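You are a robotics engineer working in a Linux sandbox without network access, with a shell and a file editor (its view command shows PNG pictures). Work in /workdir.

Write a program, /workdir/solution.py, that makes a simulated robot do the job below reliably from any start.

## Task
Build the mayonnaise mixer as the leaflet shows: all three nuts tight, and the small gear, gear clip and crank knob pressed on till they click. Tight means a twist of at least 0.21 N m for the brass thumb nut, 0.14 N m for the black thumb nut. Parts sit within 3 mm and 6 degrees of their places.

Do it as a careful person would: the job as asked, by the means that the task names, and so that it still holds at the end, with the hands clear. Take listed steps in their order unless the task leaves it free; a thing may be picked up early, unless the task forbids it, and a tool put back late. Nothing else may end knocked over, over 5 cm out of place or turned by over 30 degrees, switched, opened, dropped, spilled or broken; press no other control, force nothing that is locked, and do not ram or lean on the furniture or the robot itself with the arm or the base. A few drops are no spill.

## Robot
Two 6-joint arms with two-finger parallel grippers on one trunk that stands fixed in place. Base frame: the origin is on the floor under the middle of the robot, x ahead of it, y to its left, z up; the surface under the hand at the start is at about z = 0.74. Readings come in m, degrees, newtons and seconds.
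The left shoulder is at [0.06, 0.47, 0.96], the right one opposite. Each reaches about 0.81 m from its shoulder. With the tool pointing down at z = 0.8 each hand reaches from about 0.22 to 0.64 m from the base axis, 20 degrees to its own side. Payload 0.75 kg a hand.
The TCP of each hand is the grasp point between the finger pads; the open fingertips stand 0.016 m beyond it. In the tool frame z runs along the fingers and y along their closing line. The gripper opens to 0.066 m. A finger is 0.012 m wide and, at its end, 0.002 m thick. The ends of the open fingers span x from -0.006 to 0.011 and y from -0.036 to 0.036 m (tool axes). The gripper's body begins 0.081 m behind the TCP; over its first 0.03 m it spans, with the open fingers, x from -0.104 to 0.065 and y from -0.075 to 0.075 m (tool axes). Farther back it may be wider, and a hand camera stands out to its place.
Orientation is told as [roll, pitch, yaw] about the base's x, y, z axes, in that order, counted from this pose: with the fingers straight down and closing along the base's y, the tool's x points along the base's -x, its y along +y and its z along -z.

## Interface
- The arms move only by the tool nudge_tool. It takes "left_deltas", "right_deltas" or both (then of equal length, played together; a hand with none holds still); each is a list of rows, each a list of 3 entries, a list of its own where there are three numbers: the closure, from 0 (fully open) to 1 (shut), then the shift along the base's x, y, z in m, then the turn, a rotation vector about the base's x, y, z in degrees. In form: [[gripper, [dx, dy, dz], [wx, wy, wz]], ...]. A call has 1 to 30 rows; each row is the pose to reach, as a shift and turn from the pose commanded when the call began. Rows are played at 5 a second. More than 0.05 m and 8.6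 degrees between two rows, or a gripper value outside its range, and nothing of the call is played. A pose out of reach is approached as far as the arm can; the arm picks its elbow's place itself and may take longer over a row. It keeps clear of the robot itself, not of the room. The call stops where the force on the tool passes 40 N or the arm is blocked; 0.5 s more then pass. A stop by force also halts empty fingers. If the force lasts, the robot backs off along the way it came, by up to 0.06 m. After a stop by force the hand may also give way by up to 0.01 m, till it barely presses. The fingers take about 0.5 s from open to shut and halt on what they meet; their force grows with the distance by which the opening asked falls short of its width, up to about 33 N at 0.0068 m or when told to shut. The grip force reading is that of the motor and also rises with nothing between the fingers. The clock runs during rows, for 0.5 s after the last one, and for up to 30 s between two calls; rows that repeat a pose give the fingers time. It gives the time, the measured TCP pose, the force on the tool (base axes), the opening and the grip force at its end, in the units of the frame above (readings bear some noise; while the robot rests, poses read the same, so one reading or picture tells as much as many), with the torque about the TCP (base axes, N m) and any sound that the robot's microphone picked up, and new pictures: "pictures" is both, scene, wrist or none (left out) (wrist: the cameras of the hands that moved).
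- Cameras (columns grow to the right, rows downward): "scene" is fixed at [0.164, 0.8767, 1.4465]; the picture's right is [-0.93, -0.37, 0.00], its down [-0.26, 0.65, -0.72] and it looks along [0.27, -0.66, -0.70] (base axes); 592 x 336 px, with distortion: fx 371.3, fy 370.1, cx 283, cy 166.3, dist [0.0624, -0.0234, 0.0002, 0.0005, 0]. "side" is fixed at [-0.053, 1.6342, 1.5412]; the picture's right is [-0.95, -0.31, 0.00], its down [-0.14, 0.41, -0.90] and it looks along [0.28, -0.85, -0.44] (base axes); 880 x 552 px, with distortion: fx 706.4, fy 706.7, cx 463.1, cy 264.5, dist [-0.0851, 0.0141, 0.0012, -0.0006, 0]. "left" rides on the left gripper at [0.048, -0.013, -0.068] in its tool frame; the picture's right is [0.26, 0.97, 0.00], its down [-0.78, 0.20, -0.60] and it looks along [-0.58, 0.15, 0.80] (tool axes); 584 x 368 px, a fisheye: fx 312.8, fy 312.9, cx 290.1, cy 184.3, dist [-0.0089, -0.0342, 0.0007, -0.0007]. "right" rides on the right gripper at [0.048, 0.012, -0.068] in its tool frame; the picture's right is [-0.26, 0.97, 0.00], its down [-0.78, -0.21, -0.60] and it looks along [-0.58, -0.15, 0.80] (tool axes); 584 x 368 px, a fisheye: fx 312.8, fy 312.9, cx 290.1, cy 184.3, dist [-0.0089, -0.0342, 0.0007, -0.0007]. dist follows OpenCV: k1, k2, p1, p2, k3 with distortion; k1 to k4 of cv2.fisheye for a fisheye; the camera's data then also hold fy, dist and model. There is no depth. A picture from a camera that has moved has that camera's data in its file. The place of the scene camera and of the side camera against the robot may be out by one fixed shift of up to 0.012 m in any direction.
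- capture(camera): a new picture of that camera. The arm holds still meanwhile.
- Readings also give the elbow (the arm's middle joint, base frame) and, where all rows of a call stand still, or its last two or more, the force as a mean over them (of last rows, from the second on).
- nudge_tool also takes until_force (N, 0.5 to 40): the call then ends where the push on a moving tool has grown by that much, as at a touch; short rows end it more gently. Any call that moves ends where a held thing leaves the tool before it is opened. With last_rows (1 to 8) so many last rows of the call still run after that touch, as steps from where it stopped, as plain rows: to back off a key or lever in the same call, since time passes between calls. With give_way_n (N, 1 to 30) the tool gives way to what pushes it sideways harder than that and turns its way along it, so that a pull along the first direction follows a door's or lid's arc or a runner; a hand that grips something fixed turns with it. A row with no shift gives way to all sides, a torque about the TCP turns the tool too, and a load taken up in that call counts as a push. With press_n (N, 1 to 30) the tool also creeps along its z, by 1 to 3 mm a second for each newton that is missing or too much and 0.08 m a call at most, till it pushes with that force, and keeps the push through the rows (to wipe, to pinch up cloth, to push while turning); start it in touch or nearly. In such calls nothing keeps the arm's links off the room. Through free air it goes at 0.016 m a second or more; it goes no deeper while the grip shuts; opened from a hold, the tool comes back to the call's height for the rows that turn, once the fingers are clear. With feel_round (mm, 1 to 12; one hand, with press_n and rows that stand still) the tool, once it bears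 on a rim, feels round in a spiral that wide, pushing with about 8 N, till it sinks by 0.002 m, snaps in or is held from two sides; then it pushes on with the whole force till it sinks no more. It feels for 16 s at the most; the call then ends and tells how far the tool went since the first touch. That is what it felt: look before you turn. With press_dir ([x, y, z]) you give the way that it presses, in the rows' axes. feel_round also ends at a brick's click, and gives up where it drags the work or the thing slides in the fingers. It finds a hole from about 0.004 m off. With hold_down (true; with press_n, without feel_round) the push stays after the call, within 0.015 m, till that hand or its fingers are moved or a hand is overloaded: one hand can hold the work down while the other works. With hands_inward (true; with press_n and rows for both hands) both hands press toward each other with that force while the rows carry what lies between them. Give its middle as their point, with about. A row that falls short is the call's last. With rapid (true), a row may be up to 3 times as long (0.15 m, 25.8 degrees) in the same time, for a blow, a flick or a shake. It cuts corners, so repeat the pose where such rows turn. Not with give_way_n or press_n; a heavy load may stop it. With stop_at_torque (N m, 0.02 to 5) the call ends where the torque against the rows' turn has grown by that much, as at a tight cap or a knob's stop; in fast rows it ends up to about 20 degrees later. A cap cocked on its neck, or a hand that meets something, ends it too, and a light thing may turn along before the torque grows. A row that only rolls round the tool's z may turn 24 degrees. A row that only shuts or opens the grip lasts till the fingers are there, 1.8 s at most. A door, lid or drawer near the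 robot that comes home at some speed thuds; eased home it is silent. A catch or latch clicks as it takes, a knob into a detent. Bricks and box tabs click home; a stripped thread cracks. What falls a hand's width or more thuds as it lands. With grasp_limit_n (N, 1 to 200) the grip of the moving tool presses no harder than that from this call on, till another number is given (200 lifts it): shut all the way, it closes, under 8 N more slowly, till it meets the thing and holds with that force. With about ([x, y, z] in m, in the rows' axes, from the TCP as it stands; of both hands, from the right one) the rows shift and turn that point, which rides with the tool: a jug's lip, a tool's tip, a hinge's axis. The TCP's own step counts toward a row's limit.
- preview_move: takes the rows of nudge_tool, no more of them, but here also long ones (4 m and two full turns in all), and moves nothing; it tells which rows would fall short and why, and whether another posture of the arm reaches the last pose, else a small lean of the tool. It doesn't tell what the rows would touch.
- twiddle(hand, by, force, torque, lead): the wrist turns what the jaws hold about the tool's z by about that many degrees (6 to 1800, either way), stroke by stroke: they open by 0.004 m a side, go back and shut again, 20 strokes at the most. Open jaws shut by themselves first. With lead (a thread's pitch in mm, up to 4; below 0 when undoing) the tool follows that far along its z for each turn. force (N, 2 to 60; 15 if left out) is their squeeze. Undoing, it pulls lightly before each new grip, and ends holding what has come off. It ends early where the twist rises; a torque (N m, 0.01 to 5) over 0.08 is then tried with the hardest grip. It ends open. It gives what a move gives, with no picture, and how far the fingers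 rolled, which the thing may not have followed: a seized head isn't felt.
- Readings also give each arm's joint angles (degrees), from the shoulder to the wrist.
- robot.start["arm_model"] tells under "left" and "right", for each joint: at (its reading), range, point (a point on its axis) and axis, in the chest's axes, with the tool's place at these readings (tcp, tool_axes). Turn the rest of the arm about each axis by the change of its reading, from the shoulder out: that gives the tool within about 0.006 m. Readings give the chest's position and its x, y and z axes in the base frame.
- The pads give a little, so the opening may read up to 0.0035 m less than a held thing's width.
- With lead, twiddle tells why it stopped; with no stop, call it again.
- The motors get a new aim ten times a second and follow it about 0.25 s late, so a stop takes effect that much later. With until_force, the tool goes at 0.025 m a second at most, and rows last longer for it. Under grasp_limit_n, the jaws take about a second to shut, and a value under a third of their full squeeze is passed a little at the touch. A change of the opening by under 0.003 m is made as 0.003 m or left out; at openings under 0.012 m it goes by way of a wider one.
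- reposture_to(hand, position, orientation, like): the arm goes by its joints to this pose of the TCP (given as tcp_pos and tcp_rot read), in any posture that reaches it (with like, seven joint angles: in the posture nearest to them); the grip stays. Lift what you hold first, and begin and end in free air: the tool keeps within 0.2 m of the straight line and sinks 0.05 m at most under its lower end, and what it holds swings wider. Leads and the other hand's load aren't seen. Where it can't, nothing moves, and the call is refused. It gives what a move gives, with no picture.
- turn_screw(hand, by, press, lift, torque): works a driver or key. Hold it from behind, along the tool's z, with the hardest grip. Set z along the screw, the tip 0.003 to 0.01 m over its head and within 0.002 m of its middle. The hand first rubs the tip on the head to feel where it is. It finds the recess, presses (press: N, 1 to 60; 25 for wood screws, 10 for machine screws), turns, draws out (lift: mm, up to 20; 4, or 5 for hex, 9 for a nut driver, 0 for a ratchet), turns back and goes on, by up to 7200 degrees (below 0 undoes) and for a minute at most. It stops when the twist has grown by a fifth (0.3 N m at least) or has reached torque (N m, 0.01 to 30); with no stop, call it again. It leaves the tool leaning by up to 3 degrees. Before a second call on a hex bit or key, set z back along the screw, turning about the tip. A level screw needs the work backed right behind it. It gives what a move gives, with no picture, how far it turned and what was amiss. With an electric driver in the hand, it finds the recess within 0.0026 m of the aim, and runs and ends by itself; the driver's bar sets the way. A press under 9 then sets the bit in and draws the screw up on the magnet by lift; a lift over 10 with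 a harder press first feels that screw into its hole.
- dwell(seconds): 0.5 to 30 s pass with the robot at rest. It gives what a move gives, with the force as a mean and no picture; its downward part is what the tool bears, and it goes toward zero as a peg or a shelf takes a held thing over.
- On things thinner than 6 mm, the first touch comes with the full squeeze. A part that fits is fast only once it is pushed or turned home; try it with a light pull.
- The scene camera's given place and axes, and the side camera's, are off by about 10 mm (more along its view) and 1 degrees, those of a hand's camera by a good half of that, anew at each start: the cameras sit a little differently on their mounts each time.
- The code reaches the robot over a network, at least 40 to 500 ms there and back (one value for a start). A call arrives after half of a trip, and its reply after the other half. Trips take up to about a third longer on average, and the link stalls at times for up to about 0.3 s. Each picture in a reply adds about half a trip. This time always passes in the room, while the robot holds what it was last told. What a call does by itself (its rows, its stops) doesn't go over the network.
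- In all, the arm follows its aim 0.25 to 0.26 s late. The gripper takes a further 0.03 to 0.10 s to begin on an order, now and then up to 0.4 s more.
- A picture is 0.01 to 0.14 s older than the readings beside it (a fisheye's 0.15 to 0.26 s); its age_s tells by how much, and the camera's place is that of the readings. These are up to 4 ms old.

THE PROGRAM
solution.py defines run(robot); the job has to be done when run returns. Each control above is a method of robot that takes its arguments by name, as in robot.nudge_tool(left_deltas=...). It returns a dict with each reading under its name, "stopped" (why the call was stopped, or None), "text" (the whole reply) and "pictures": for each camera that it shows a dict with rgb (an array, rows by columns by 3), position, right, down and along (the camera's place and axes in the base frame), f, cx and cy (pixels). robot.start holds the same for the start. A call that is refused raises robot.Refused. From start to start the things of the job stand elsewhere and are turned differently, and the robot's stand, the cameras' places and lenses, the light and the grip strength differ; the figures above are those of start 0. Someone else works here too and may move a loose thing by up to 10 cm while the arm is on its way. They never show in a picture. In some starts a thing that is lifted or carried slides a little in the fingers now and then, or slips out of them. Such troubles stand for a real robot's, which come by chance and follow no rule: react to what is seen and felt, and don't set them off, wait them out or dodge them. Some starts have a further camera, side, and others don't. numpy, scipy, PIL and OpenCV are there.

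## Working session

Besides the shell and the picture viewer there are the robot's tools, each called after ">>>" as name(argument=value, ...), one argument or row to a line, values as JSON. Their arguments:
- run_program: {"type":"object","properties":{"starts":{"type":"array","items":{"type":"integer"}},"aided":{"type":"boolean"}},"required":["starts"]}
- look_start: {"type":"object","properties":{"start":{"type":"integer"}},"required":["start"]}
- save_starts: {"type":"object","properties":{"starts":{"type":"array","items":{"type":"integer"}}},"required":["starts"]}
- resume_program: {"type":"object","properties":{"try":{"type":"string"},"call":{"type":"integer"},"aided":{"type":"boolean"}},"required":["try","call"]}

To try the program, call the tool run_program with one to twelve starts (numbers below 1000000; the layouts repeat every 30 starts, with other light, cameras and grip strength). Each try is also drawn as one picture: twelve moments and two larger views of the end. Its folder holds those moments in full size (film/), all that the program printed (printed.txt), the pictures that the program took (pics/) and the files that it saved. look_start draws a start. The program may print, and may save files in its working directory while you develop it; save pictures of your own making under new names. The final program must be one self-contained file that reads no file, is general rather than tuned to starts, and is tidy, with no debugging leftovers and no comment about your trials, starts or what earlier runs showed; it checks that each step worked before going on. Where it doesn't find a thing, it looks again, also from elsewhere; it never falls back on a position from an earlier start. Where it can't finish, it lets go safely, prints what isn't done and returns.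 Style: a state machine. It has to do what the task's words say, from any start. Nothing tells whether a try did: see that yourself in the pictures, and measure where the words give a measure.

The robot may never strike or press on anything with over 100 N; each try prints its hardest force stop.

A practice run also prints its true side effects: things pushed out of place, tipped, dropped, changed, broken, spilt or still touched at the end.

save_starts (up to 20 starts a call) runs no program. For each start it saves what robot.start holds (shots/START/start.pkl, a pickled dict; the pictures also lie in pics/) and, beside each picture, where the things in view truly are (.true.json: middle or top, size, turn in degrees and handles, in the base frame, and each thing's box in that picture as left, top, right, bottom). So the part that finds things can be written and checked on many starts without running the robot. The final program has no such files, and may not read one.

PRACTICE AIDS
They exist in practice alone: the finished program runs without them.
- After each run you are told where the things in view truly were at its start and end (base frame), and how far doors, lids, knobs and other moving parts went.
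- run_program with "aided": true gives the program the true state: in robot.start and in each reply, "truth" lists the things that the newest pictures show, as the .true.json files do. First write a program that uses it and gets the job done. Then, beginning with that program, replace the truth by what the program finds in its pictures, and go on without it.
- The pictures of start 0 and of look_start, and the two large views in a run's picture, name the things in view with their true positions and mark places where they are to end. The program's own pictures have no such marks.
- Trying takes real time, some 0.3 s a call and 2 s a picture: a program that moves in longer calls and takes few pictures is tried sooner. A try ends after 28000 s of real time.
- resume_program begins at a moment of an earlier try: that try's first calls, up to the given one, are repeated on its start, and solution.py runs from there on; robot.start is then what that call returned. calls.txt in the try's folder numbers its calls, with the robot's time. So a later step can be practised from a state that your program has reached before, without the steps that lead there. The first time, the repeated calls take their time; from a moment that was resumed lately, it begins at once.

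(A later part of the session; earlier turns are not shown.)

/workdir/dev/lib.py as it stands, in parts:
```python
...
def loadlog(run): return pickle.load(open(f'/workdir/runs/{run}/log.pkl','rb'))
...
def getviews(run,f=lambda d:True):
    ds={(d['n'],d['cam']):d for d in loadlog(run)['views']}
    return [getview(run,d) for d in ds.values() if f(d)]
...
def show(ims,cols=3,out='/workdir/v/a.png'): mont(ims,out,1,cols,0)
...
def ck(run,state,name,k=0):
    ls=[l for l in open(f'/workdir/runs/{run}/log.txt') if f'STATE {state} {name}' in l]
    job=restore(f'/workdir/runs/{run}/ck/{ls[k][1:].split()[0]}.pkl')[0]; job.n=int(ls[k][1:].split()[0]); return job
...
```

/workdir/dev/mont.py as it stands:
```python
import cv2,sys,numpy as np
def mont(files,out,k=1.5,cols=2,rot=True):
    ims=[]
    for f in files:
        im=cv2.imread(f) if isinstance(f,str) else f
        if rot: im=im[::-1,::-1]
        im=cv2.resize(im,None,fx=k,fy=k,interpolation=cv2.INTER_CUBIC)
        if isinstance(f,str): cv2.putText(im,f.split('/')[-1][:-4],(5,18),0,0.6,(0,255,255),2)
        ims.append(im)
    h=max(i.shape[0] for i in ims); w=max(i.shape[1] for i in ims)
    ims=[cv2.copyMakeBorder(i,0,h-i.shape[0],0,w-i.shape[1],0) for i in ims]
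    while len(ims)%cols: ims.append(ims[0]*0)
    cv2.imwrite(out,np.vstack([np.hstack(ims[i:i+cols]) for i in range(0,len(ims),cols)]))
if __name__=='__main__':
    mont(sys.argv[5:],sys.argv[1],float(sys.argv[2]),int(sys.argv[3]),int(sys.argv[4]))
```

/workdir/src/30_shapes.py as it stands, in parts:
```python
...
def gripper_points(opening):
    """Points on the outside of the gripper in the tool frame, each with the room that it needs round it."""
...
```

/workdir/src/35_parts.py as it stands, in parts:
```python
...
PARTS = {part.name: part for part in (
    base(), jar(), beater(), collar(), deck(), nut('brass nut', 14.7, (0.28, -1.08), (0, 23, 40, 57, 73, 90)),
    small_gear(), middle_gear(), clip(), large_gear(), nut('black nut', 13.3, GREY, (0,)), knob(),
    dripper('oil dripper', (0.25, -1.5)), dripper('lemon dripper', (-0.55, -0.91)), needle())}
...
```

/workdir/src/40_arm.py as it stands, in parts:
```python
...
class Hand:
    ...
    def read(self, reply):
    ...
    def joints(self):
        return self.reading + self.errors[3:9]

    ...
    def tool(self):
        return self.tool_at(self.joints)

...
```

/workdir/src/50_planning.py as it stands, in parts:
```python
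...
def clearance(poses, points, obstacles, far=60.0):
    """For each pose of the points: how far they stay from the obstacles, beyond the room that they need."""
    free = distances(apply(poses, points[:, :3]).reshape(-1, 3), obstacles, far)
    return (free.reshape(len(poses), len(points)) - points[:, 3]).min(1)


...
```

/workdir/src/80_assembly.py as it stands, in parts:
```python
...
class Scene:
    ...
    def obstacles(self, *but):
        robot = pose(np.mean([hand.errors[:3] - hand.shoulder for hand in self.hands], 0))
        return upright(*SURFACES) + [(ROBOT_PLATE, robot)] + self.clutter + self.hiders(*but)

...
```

```bash
cd /workdir && for r in 84 91; do echo == $r; awk '/STATE look_at_part large/{f=1} f&&!/STATE/{print}' runs/025_start$r/log.txt | cut -c1-170 | awk '!/ stroke /||NR%4==0' | head -75; done; grep -n "collar" runs/025_start97/log.txt | cut -c1-150 | head -24
```

```text
== 84
[162 449s cpu114] spot large gear 0.1 743 [-16.07  -1.54  10.73] 11.98 3.51
[162 449s cpu114] SETBACK the large gear is not where it was
[166 460s cpu116] claim large gear 0.74 [-139.26 -209.61    6.11] True
[168 467s cpu117] spot large gear 0.76 883 [-0.17 -0.75 -0.33] 0.36 -0.59
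[168 467s cpu118] spot brass nut 0.01 119 [-1.05 13.91  5.82] 21.34 3.46
[168 467s cpu118] plan right 9.44 least 1.55 5.41 lean -52 [ 0.  0. 19.] 35.6
[169 473s cpu118] last look 0.69 440 [-0.35  0.51 -0.26  0.33 -0.2   0.42]
[173 478s cpu118] gripped 22.3 23.6 [ 0.42 -0.24  0.15 -0.08 -0.08 -0.16] 33.2
[174 480s cpu118] in hand 0.74 265 22.3 [-0.13  0.17  0.59 -0.34 -0.04 -0.11]
[176 486s cpu119] in hand 0.72 266 22.3 [ 0.01  0.04  0.14 -0.14  0.13 -0.1 ]
[176 486s cpu119] parent 0.87 35 [-1.25 -0.48 -0.01  0.08  0.13  0.11]
[180 490s cpu119] aimed [-0.49 -0.09 34.65  0.52  0.97  0.2 ]
[181 491s cpu119] entering 0 -1.18 [ 0.03 -0.56]
[182 493s cpu119] entering 2 -6.31 [-0.69 -1.3 ]
[183 495s cpu119] seating 3 [ 0.32 -0.76  6.42  1.45  0.65 -0.18]
[184 497s cpu119] seating 6 [ 0.19 -0.53  4.51  1.84  0.8  -0.51]
[185 502s cpu119] seating 9 [-0.35 -1.09  0.74  2.09  1.28 -1.  ]
[190 513s cpu119] mixer 0.77 486 [-0.67 -1.24  0.97 -0.23 -0.14 -0.56] base [-25.84 -22.5 ] -1.51
[190 513s cpu119] crank 0.62 0.72 -2.93
[190 513s cpu119] CHECK large gear 0.62 786 [-0.04  0.94 -1.31] 0.4 TRUE [ 68 -27 129] z [118 141] tilt 0
[192 521s cpu120] spot black nut 0.06 309 [-8.08 -9.51 -3.83] 4.68 -4.47
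[192 521s cpu120] SETBACK the black nut is not where it was
[196 530s cpu121] claim black nut 0.66 [-147.38  -20.37    4.01] True
[196 530s cpu121] claim black nut 0.25 [-146.09  -90.25    5.17] False
[198 537s cpu121] spot black nut 0.54 319 [ 0.39 -0.13  1.62] 3.73 -4.23
[198 537s cpu121] spot clip 0.0 272 [1.77 0.85 0.63] 2.15 0.34
[198 537s cpu121] plan right 4.64 least 1.31 2.16 lean -52 [ 0.   0.  10.5] 40.6
[199 543s cpu121] last look 0.62 204 [-0.26  0.56 -1.96 -0.35 -1.01 -0.  ]
[203 548s cpu121] gripped 25.8 26.6 [-2.77  1.21  0.6  -0.23 -0.1   0.13] 32.6
[204 550s cpu121] in hand 0.53 157 25.8 [-0.72  0.21  0.05  0.01  0.11 -0.03]
[206 555s cpu121] in hand 0.69 157 25.5 [ 0.25  0.12 -0.17 -0.1   0.38  0.23]
[206 555s cpu121] parent 0.69 30 [-0.87  0.42  0.42  0.02  0.03 -0.  ]
[207 557s cpu121] aimed [ 0.16  0.68 12.84 -0.5   0.04 -0.02]
[208 558s cpu121] entering 0 -2.62 [0.5  0.08]
[214 570s cpu122] mixer 0.89 731 [ 0.73  0.4   0.14 -0.06 -0.15  0.11] base [-26.52 -23.74] -2.07
[214 570s cpu122] crank 0.7 0.79 0.71
[214 570s cpu122] CHECK black nut 0.72 341 [-0.29  0.05  6.66] 2.84 TRUE [ 68 -27 156] z [148 163] tilt 0
[214 570s cpu122] strokes right -52 50 [45.71 56.5  45.39]
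[215 577s cpu122] nut 0.75 [ 0.32  1.76  0.92 -0.08  0.25 -0.  ]
[233 605s cpu122] stroke 49.64 215.03 0 [-0.03  1.17  2.43] [0.11 1.87] 0.12 33.2 None  [74.0]
[254 635s cpu123] stroke 50.21 414.47 0 [-1.57  1.21 -1.57] [0.14 1.85] 0.07 33.0 None  [-122.0]
[278 669s cpu123] stroke 49.96 614.25 0 [-0.66  1.05 -0.53] [0.77 1.53] 0.11 32.7 None  [36.0]
[302 704s cpu123] stroke 49.76 814.02 0 [-1.71  0.78 -1.76] [-0.08  1.97] 0.17 33.1 None  [-163.0]
[326 738s cpu123] stroke 50.23 1014.35 0 [-1.77  1.38  0.77] [0.75 1.54] 0.04 33.3 None  [-3.0]
[350 772s cpu123] stroke 49.84 1213.92 0 [-1.27  0.69 -0.55] [0.59 1.62] 0.09 32.6 None  [151.0]
[374 806s cpu123] stroke 49.73 1413.98 0 [-1.28  1.35  0.74] [0.7  1.57] 0.13 32.3 None  [-51.0]
[395 835s cpu123] stroke 49.88 1613.47 0 [-1.6   0.75 -2.12] [0.19 1.83] 0.14 32.7 None  [112.0]
[412 861s cpu124] stroke 49.85 1812.53 0 [-0.85  1.41 -0.28] [0.18 1.83] 0.07 33.3 None  [-87.0]
[428 887s cpu124] stroke 49.81 2011.37 0 [-0.82  0.81  1.02] [0.65 1.59] 0.1 32.5 None  [77.0]
[444 922s cpu124] stroke 33.17 2163.54 1 [1.11 0.92 1.73] [0.85 1.49] -0.14 32.7 stopped in row 1  [-70.0]
[451 930s cpu124] last bit 0.6  [-71.0]
[455 940s cpu124] mixer 0.91 918 [ 0.97  1.65 -0.34 -0.17  0.13 -0.14] base [-26.52 -23.74] -2.07
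[455 940s cpu124] crank 0.7 3.73 0.64
[455 940s cpu124] CHECK black nut 0.71 340 [-0.4  -0.4   0.02] 2.83 TRUE [ 69 -26 148] z [141 156] tilt 0
[457 949s cpu125] spot knob 0.08 419 [-11.62  -2.49 -17.86] 82.84 -1.36
[457 949s cpu125] SETBACK the knob is not where it was
[462 966s cpu130] claim knob 0.49 [-143.16   47.75   28.71] True
[464 976s cpu130] spot knob 0.59 282 [ 0.22  1.26 -0.51] 5.93 -0.46
[464 976s cpu130] plan right 4.91 least 1.07 2.8 lean -60 [ 0.  0. 42.] 37
[466 986s cpu131] last look 0.56 200 [-3.   -2.02  0.35  0.31  0.04 -0.02]
[471 992s cpu131] gripped 21.4 23 [-1.   -0.86  0.98  0.22  0.15 -0.06] 33.2
[472 994s cpu131] in hand 0.65 153 21.4 [-0.58 -0.12  1.1  -0.42  0.75  1.29]
[474 1000s cpu131] in hand 0.68 154 21.4 [ 0.1  -0.12  1.88  0.11 -0.02 -0.33]
[474 1000s cpu131] parent 0.0 0 [-0.  0.  0.  0.  0.  0.]
[478 1004s cpu131] aimed [ 0.65 -2.28 13.6  -0.02  0.29 -0.02]
[479 1005s cpu131] entering 0 -8.18 [-1.04 -1.9 ]
[480 1006s cpu131] seating 3 [-0.26 -1.7   1.16  0.86  0.73 -0.1 ]
[481 1008s cpu131] seating 6 [ 0.32 -1.09  0.93  1.7   0.85 -0.34]
[482 1010s cpu131] press 9.0 [ 0.7  -1.28 -0.29  2.51  1.11 -0.59] {'stops so far': '1, the hardest at 40 N'}
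[483 1012s cpu131] press 13.0 [ 1.34 -1.98 -1.03  2.86  1.4  -0.8 ] {'stops so far': '1, the hardest at 40 N'}
[484 1014s cpu131] press 17.0 [ 1.44 -2.43 -1.57  3.66  2.14 -1.  ] {'stops so far': '1, the hardest at 40 N'}
[485 1016s cpu131] press 21.0 [ 1.85 -2.32 -1.95  4.5   2.99 -1.37] {'stops so far': '1, the hardest at 40 N'}
[486 1018s cpu131] press 25.0 [ 1.38 -2.41 -2.2   5.58  4.   -1.66] {'stops so far': '1, the hardest at 40 N'}
[487 1020s cpu131] press 29.0 [ -1.6   -4.05 -11.05   5.84   5.63  -1.71] {'stops so far': '1, the hardest at 40 N'}
[493 1035s cpu131] mixer 0.9 601 [-0.27  0.09 -0.39 -0.29  0.13  0.08] base [-25.54 -22.09] -2.21
== 91
[161 413s cpu105] spot large gear 0.6 911 [-17.14 -16.2    1.14] 0.24 0.96
[161 413s cpu105] plan right 5.66 least 1.56 2.37 lean 44 [ 0.  0. 19.] 35.6
[162 419s cpu105] last look 0.74 404 [-0.17 -0.43  0.9  -0.47  0.18 -0.24]
[165 422s cpu105] gripped 23.0 23.6 [ 1.08  0.68  0.85  0.02 -0.06  0.35] 32.9
[166 424s cpu105] in hand 0.71 312 23.0 [ 1.46 -0.05  0.3   0.07 -0.06 -0.35]
[168 430s cpu105] in hand 0.74 316 23.0 [ 0.07  0.   -0.07  0.   -0.25  0.05]
[168 430s cpu105] parent 0.98 146 [-0.17 -0.7   0.14  0.01 -0.   -0.11]
[170 433s cpu105] aimed [-0.34 -0.46 33.57 -0.08  0.81 -0.04]
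[171 434s cpu105] entering 0 -3.8 [0.33 0.23]
[172 437s cpu105] seating 3 [ 0.78 -0.23  1.25  0.21  0.6  -0.19]
[173 438s cpu105] seating 6 [ 0.75 -0.15  1.46  0.7   0.93 -0.43]
[178 447s cpu105] mixer 0.87 726 [ 0.05 -0.72  1.23  0.02  0.02  0.01] base [-21.96 -21.87] -3.23
[178 447s cpu106] crank 0.72 -3.94 -3.76
[178 447s cpu106] CHECK large gear 0.72 865 [ 0.76  0.03 -0.84] 0.32 TRUE [ 72 -27 129] z [118 141] tilt 0
[180 457s cpu106] spot black nut 0.57 321 [-16.42 -15.72   0.56] 3.01 0.13
[180 457s cpu106] spot clip 0.01 106 [-7.35 -5.64  1.9 ] 4.36 1.29
[180 457s cpu106] plan right 3.35 least 1.36 1.47 lean -36 [ 0.   0.  10.5] 40.6
[182 464s cpu107] last look 0.48 190 [ 0.17  0.7   1.49 -0.3   1.31 -0.  ]
[186 468s cpu107] gripped 25.2 26.6 [-1.13  1.23 -1.02 -0.03 -0.13 -0.17] 32.5
[187 470s cpu107] in hand 0.51 140 25.2 [-0.98 -0.06 -0.09 -0.4  -0.1   0.52]
[189 476s cpu107] in hand 0.6 140 25.2 [-0.02 -0.03  0.22 -0.01  0.08  0.02]
[189 476s cpu107] parent 0.67 29 [ 0.24 -1.86  0.81 -0.03  0.05 -0.  ]
[193 480s cpu107] aimed [ 0.1  -1.14 13.17 -0.22  0.68 -0.36]
[194 481s cpu107] entering 0 -2.2 [0.23 0.05]
[200 492s cpu107] mixer 0.93 602 [-0.1  -1.25  0.45 -0.09  0.17  0.11] base [-21.96 -21.87] -3.23
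[200 492s cpu107] crank 0.74 -3.4 -3.93
[200 492s cpu107] CHECK black nut 0.71 342 [ 0.22 -0.37  7.63] 2.63 TRUE [ 72 -27 156] z [148 163] tilt 0
[200 492s cpu108] strokes right -44 60 [61.71 71.92 62.65]
[201 498s cpu108] nut 0.75 [-0.05 -1.06  0.06 -0.94  0.5  -0.  ]
[209 512s cpu108] stroke 60.31 155.31 0 [-0.56  0.8  -1.45] [ 0.06 -1.1 ] 0.07 33.0 None  [171.0]
[225 538s cpu108] stroke 59.42 393.61 0 [-0.48 -0.3   2.28] [ 0.74 -1.39] 0.09 33.2 None  [-64.0]
[241 563s cpu108] stroke 59.6 631.96 0 [ 0.13 -0.33  0.9 ] [ 0.68 -1.37] 0.09 33.1 None  [57.0]
[257 588s cpu108] stroke 60.0 871.61 0 [0.51 0.22 1.63] [ 0.6  -1.34] 0.1 33.2 None  [176.0]
[275 615s cpu108] stroke 60.01 1110.87 0 [-1.33  0.59 -2.07] [ 0.61 -1.34] 0.09 32.9 None  [-64.0]
[292 640s cpu108] stroke 60.16 1349.44 0 [-0.52  0.91 -0.23] [ 0.07 -1.11] 0.09 32.3 None  [55.0]
[308 666s cpu109] stroke 60.03 1588.28 0 [0.08 0.61 1.21] [ 0.68 -1.37] 0.1 32.4 None  [177.0]
[324 691s cpu109] stroke 60.29 1827.63 0 [-0.56  0.28  0.41] [ 0.45 -1.27] 0.03 33.4 None  [-64.0]
[340 717s cpu109] stroke 59.64 2066.62 0 [-0.74  0.69 -0.77] [-0.04 -1.06] 0.08 33.6 None  [54.0]
[358 750s cpu109] stroke 4.06 2149.13 2 [-0.47 -1.33 -1.9 ] [-0.09 -1.04] -0.12 32.9 stopped in row 3  [-26.0]
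[359 751s cpu109] last bit 0.32  [-29.0]
[363 761s cpu109] mixer 0.89 716 [ 1.47  0.4   2.08  0.18  0.32 -0.55] base [-21.96 -21.87] -3.23
[363 761s cpu110] crank 0.74 -5.82 -3.95
[363 761s cpu110] CHECK black nut 0.71 342 [-0.5  -1.15 -0.25] 2.54 TRUE [ 72 -28 148] z [141 156] tilt 0
[365 769s cpu110] spot knob 0.52 442 [-14.16 -16.02   1.49] 1.01 1.35
[365 769s cpu111] plan right 3.17 least 1.07 1.53 lean -44 [ 0.  0. 42.] 37
[366 776s cpu111] last look 0.36 210 [ 0.07 -0.47 -1.45  0.14  0.83  0.  ]
[371 781s cpu111] gripped 21.4 23 [ 0.3   1.34 -0.68  0.06  0.2  -0.04] 33.3
[372 783s cpu111] in hand 0.38 178 21.4 [-4.26 -0.12 -1.93  0.54  3.55 -1.27]
[374 789s cpu111] in hand 0.69 179 21.4 [-1.22 -0.17 -0.51  0.01 -2.1  -0.02]
[374 789s cpu111] parent 0.47 22 [ 1.03 -2.74 -0.65  0.03  0.03  0.  ]
[378 793s cpu111] aimed [ 0.4  -0.15 16.37 -0.42  0.12  0.29]
[379 794s cpu111] entering 0 -1.57 [0.08 1.07]
[380 796s cpu111] entering 2 -11.44 [-2.88 -1.13]
[380 796s cpu111] seating 3 [-2.88 -1.13  1.06 -0.53  1.17 -0.29]
[381 797s cpu111] seating 6 [-0.66 -0.33  0.98 -0.27  0.33 -0.1 ]
[382 799s cpu111] press 9.0 [-0.09 -0.66  0.44 -0.37 -0.05 -0.1 ] {}
[383 801s cpu111] press 13.0 [ 0.1  -1.31 -1.03  0.01 -0.19 -0.25] {'heard': 'snap'}
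[389 812s cpu111] mixer 0.93 361 [-2.87 -1.2  -0.07 -0.07  0.06  0.15] base [-20.49 -21.47] -3.78
[389 812s cpu112] crank 0.77 -11.17 -5.67
[389 812s cpu112] CHECK knob 0.7 378 [ 0.79  0.07 -1.69] 0.17 TRUE [100 -34 154] z [128 180] tilt 0
44:[42 146s cpu15] claim collar 0.89 [ 43.71 318.5    8.98] True
67:[44 184s cpu84] spot collar 0.76 456 [ 0.53  0.28 -1.25] 0.23 -1.44
111:[89 294s cpu101] STATE look_at_part collar
112:[91 308s cpu101] spot collar 0.84 616 [-0.38 -1.4  -1.55] 0.43 -1.92
114:[91 308s cpu102] STATE plan_move collar
116:[91 308s cpu102] STATE take_part collar
118:[92 315s cpu102] SETBACK the collar is not before the fingers
119:[92 315s cpu102] STATE recover collar
120:[93 317s cpu102] STATE choose_part collar
121:[93 317s cpu102] STATE look_at_part collar
122:[95 324s cpu103] spot collar 0.06 627 [14.48  9.58  8.87] 10.31 0.37
123:[95 324s cpu103] SETBACK the collar is not where it was
124:[95 324s cpu103] STATE recover collar
125:[95 324s cpu103] STATE choose_part collar
126:[95 324s cpu103] STATE search_part collar
127:[99 335s cpu107] claim collar 0.89 [ 54.8  243.92   8.98] True
128:[99 335s cpu107] STATE look_at_part collar
129:[101 346s cpu108] spot collar 0.89 569 [ 0.15  0.1  -1.35] 0.46 -1.75
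131:[101 346s cpu108] STATE plan_move collar
133:[101 346s cpu109] STATE take_part collar
137:[107 363s cpu109] STATE carry_part collar
140:[109 371s cpu109] STATE fit_part collar
143:[114 378s cpu109] STATE seat_part collar
146:[118 383s cpu109] STATE check_part collar
```

```bash
cd /workdir && export OMP_NUM_THREADS=1 OPENBLAS_NUM_THREADS=1; cat > dev/t2.py <<'E'
exec(open('/workdir/dev/lib.py').read())
run='025_start84'; job=ck(run,'pull_base','large gear'); h=job.scene.hands[1]; log=loadlog(run); sc=job.scene
for c in log['calls']:
    if 133<=c['n']<=141 and 'right_deltas' in c['kw']:
        h.read(c['rep']); rows=c['kw']['right_deltas']; P=gripper_points(37.4)
        cl=[(round(float(clearance(h.tool[None],P,[o])[0]),1),[n for n,p in PARTS.items() if p.shape is o[0]]) for o in sc.obstacles()]
        print(c['n'],c['rep']['t'],len(rows),(np.array(rows[-1][1])*1000).round(1),np.array(rows[-1][2]).round(1),'tool',h.tool[:3,3].round(1),h.joints.round(),c['rep']['right_contact_force'],c['rep']['right_torque'],sorted(cl)[:3],c['rep']['stopped'], c['rep'].get('heard'))
vs=getviews(run,lambda d:134<=d['n']<=137)
show([cv2.resize(v.rgb[:,:,::-1],None,fx=1.4,fy=1.4) for v in vs],2)
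E
python3 dev/t2.py
```

```text
133 397.2 14 [-76.   93.4   1.9] [-48.4 -46.7  35.9] tool [-76.1 -13.4 236. ] [47. 40. 46. -1. 68. 77.] [-9.1, -9.5, -3.9] [0.14, 0.0, -0.06] [(52.0, []), (52.0, []), (52.0, [])] None None
134 402.6 21 [  58.  -119.6 -175.4] [ -6.  -56.   88.3] tool [  -4.7 -112.5  133.4] [  23.   40.   81.   74.   46. -106.] [-9.1, -4.0, 29.3] [0.48, 0.4, -0.18] [(-0.3, ['deck']), (5.1, ['base']), (46.6, ['collar'])] None None
135 404.1 7 [-13.7  13.7 -72.2] [-5.2  2.7  1.8] tool [  -4.1 -106.1  134.2] [  23.   41.   80.   74.   46. -106.] [2.0, 1.2, 1.1] [-0.07, -0.05, -0.06] [(-0.4, ['deck']), (2.1, ['base']), (41.7, ['collar'])] stopped in row 4 (right hand): the force on the tool passed its limit at 40 N (the readings are from after the stop); the commanded pose is now the measured one None
136 405.8 5 [ -8.6 -38.1  25.6] [-0.1 -0.4  0. ] tool [ -11.8 -142.4  153. ] [  20.   36.   86.   73.   49. -107.] [10.1, 4.0, -3.7] [-0.01, 0.05, -0.18] [(25.7, ['deck']), (41.1, ['base']), (52.0, [])] None None
137 408.0 6 [ -8.8  25.7 -93.4] [-5.8  3.4  1.4] tool [ -23.6 -121.    69.2] [  23.   44.   84.   72.   44. -109.] [-8.8, -3.8, 3.3] [-0.02, 0.06, 0.05] [(17.7, ['base']), (19.5, ['deck']), (30.2, ['large gear'])] None None
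138 409.2 2 [  5.6  15.7 -11.1] [ 0.3  0.8 -0.3] tool [ -18.9 -105.5   57.3] [  25.   48.   80.   71.   44. -106.] [-8.8, -4.6, 2.5] [0.06, 0.02, 0.08] [(10.1, ['base']), (14.3, ['deck']), (20.6, ['large gear'])] None None
139 410.7 4 [  3.3  16.  -11.3] [ 0.3 -0.  -0.2] tool [-14.9 -90.3  45.4] [  26.   51.   76.   71.   43. -105.] [-8.6, -5.2, 3.6] [-0.02, -0.04, 0.21] [(8.9, ['base']), (9.8, ['deck']), (12.7, [])] None None
140 411.7 1 [0. 0. 0.] [0. 0. 0.] tool [-14.7 -89.3  45.7] [  26.   51.   76.   71.   43. -105.] [-5.5, -5.3, 4.5] [-0.18, 0.02, -0.18] [(8.9, ['base']), (8.9, ['deck']), (12.9, [])] None None
141 412.8 2 [-2.7 -8.6  7.2] [-0.1 -0.4  0.1] tool [-16.4 -90.8  46.1] [  26.   50.   77.   73.   42. -106.] [18.5, 13.8, -9.6] [0.11, 0.03, -0.05] [(9.6, ['base']), (10.3, ['deck']), (13.0, [])] None None
```

```bash
cd /workdir && export OMP_NUM_THREADS=1 OPENBLAS_NUM_THREADS=1; grep -n "claim" runs/025_start97/log.txt | head -24 | cut -c1-120; awk '/STATE look_at_part black/{f=1} f&&!/STATE (choose|recover)/{print}' runs/025_start97/log.txt | cut -c1-170 | head -60; cat > dev/t2.py <<'E'
exec(open('/workdir/dev/lib.py').read())
run='025_start97'; log=loadlog(run); last=None
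for c in log['calls']:
    for t in c['rep'].get('truth',[]):
        if t['name']=='black thumb nut' and t['centre']!=last: last=t['centre']; print(c['n'],np.array(last)*1000-(515,-2,752),t['tilt'])
E
python3 dev/t2.py | tail -8
```

```text
44:[42 146s cpu15] claim collar 0.89 [ 43.71 318.5    8.98] True
45:[42 146s cpu15] claim deck 0.84 [   9.21 -250.25   16.46] True
46:[42 146s cpu15] claim middle gear 0.73 [  95.03 -302.48    7.8 ] True
47:[42 146s cpu15] claim large gear 0.66 [ -94.84 -192.18    6.11] True
48:[42 146s cpu20] claim lemon dripper 0.85 [-96.52 273.33  32.2 ] True
49:[42 146s cpu20] claim oil dripper 0.83 [-57.75 423.25  20.2 ] True
50:[42 146s cpu20] claim brass nut 0.82 [-170.27  -81.21    9.44] True
51:[42 146s cpu20] claim brass nut 0.59 [-149.01 -411.2     0.02] True
52:[42 146s cpu20] claim knob 0.52 [-108.09   74.89   10.92] True
53:[42 146s cpu32] claim jar 0.62 [ 60.19 191.9   14.67] True
54:[42 146s cpu59] claim beater 0.54 [-140.49  153.79   57.36] True
55:[42 146s cpu83] claim clip 0.75 [-102.98  -87.25    5.97] True
56:[42 146s cpu83] claim small gear 0.66 [  79.61 -172.22    7.61] True
57:[42 146s cpu83] claim needle 0.58 [-70.57 296.3    7.97] True
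58:[42 146s cpu83] claim needle 0.55 [-161.59  383.5     8.81] True
59:[42 146s cpu83] claim black nut 0.38 [-108.6   -38.78   -0.09] True
60:[42 146s cpu83] claim clip 0.35 [-176.42  -99.35   -4.66] False
61:[42 146s cpu83] claim needle 0.24 [  74.45 -177.57   50.69] False
62:[42 146s cpu83] claim needle 0.22 [-147.35  397.78   37.05] False
63:[42 146s cpu83] claim small gear 0.21 [-152.43  383.53   15.74] False
127:[99 335s cpu107] claim collar 0.89 [ 54.8  243.92   8.98] True
218:[194 570s cpu128] claim large gear 0.69 [-104.07 -160.71    6.11] True
253:[249 730s cpu138] claim black nut 0.25 [  67.74 -141.1    11.57] True
260:[256 756s cpu140] claim black nut 0.38 [  71.09 -139.     14.24] True
[215 624s cpu131] STATE look_at_part black nut
[217 632s cpu131] spot black nut 0.0 341 [-7.47  4.87  0.3 ] 5.2 -0.23
[217 632s cpu131] SETBACK the black nut is not where it was
[217 632s cpu132] STATE search_part black nut
[221 641s cpu133] SETBACK the black nut is not to be seen
[221 641s cpu133] STATE search_part black nut
[249 730s cpu138] claim black nut 0.25 [  67.74 -141.1    11.57] True
[249 730s cpu138] STATE look_at_part black nut
[252 746s cpu138] spot black nut 0.19 310 [ 1.52 -0.56 -1.36] 10.67 -0.54
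[252 746s cpu138] SETBACK the black nut is not where it was
[252 746s cpu139] STATE search_part black nut
[256 756s cpu140] claim black nut 0.38 [  71.09 -139.     14.24] True
[256 756s cpu140] STATE look_at_part black nut
[258 766s cpu140] spot black nut 0.28 344 [ 4.43 -6.99 -0.96] 44.22 0.77
[258 766s cpu140] SETBACK the black nut is not where it was
[258 766s cpu140] STATE search_part black nut
[286 854s cpu150] claim black nut 0.41 [  29.42 -368.81   13.42] True
[286 854s cpu150] claim black nut 0.39 [  12.68 -373.13    5.3 ] False
[286 854s cpu150] claim black nut 0.38 [ -91.55 -369.07   13.32] False
[286 854s cpu150] claim black nut 0.35 [  91.33 -368.1    13.42] False
[286 854s cpu150] claim black nut 0.35 [-80.11 320.68  13.52] False
[286 854s cpu150] claim black nut 0.27 [-110.37  -52.5     8.33] False
[286 854s cpu150] STATE look_at_part black nut
[289 874s cpu150] spot black nut 0.36 369 [11.98 -9.73 -2.7 ] 91.71 -2.64
[289 874s cpu150] STATE plan_move black nut
[289 874s cpu151] plan right 4.6 least 1.99 1.67 lean -60 [ 0.   0.  10.5] 40.6
[289 874s cpu151] STATE take_part black nut
[290 882s cpu151] last look 0.03 199 [ 0.09 -0.64 -0.03 -0.27 -0.03 -0.95]
[290 882s cpu151] SETBACK the black nut is not before the fingers
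[290 882s cpu151] STATE give_up black nut
[290 882s cpu151] STATE finish black nut
176 [-148. -105.    7.] 0
177 [-149. -101.    7.] 0
178 [-150. -100.    7.] 0
179 [-150.  -98.    7.] 0
180 [-151.  -93.    7.] 0
181 [-152.  -89.    7.] 0
182 [-153.  -86.    7.] 0
183 [-153.  -85.    7.] 0
```

```bash
cd /workdir; ls; wc -l src/*
```

```text
dev
old
pics
runs
shots
solution.py
src
start0
v
   112 src/10_geometry.py
   324 src/20_vision.py
    79 src/30_shapes.py
   161 src/35_parts.py
   223 src/40_arm.py
   161 src/50_planning.py
    97 src/60_calibration.py
   277 src/65_finding.py
   187 src/70_handling.py
   686 src/80_assembly.py
  2307 total
```

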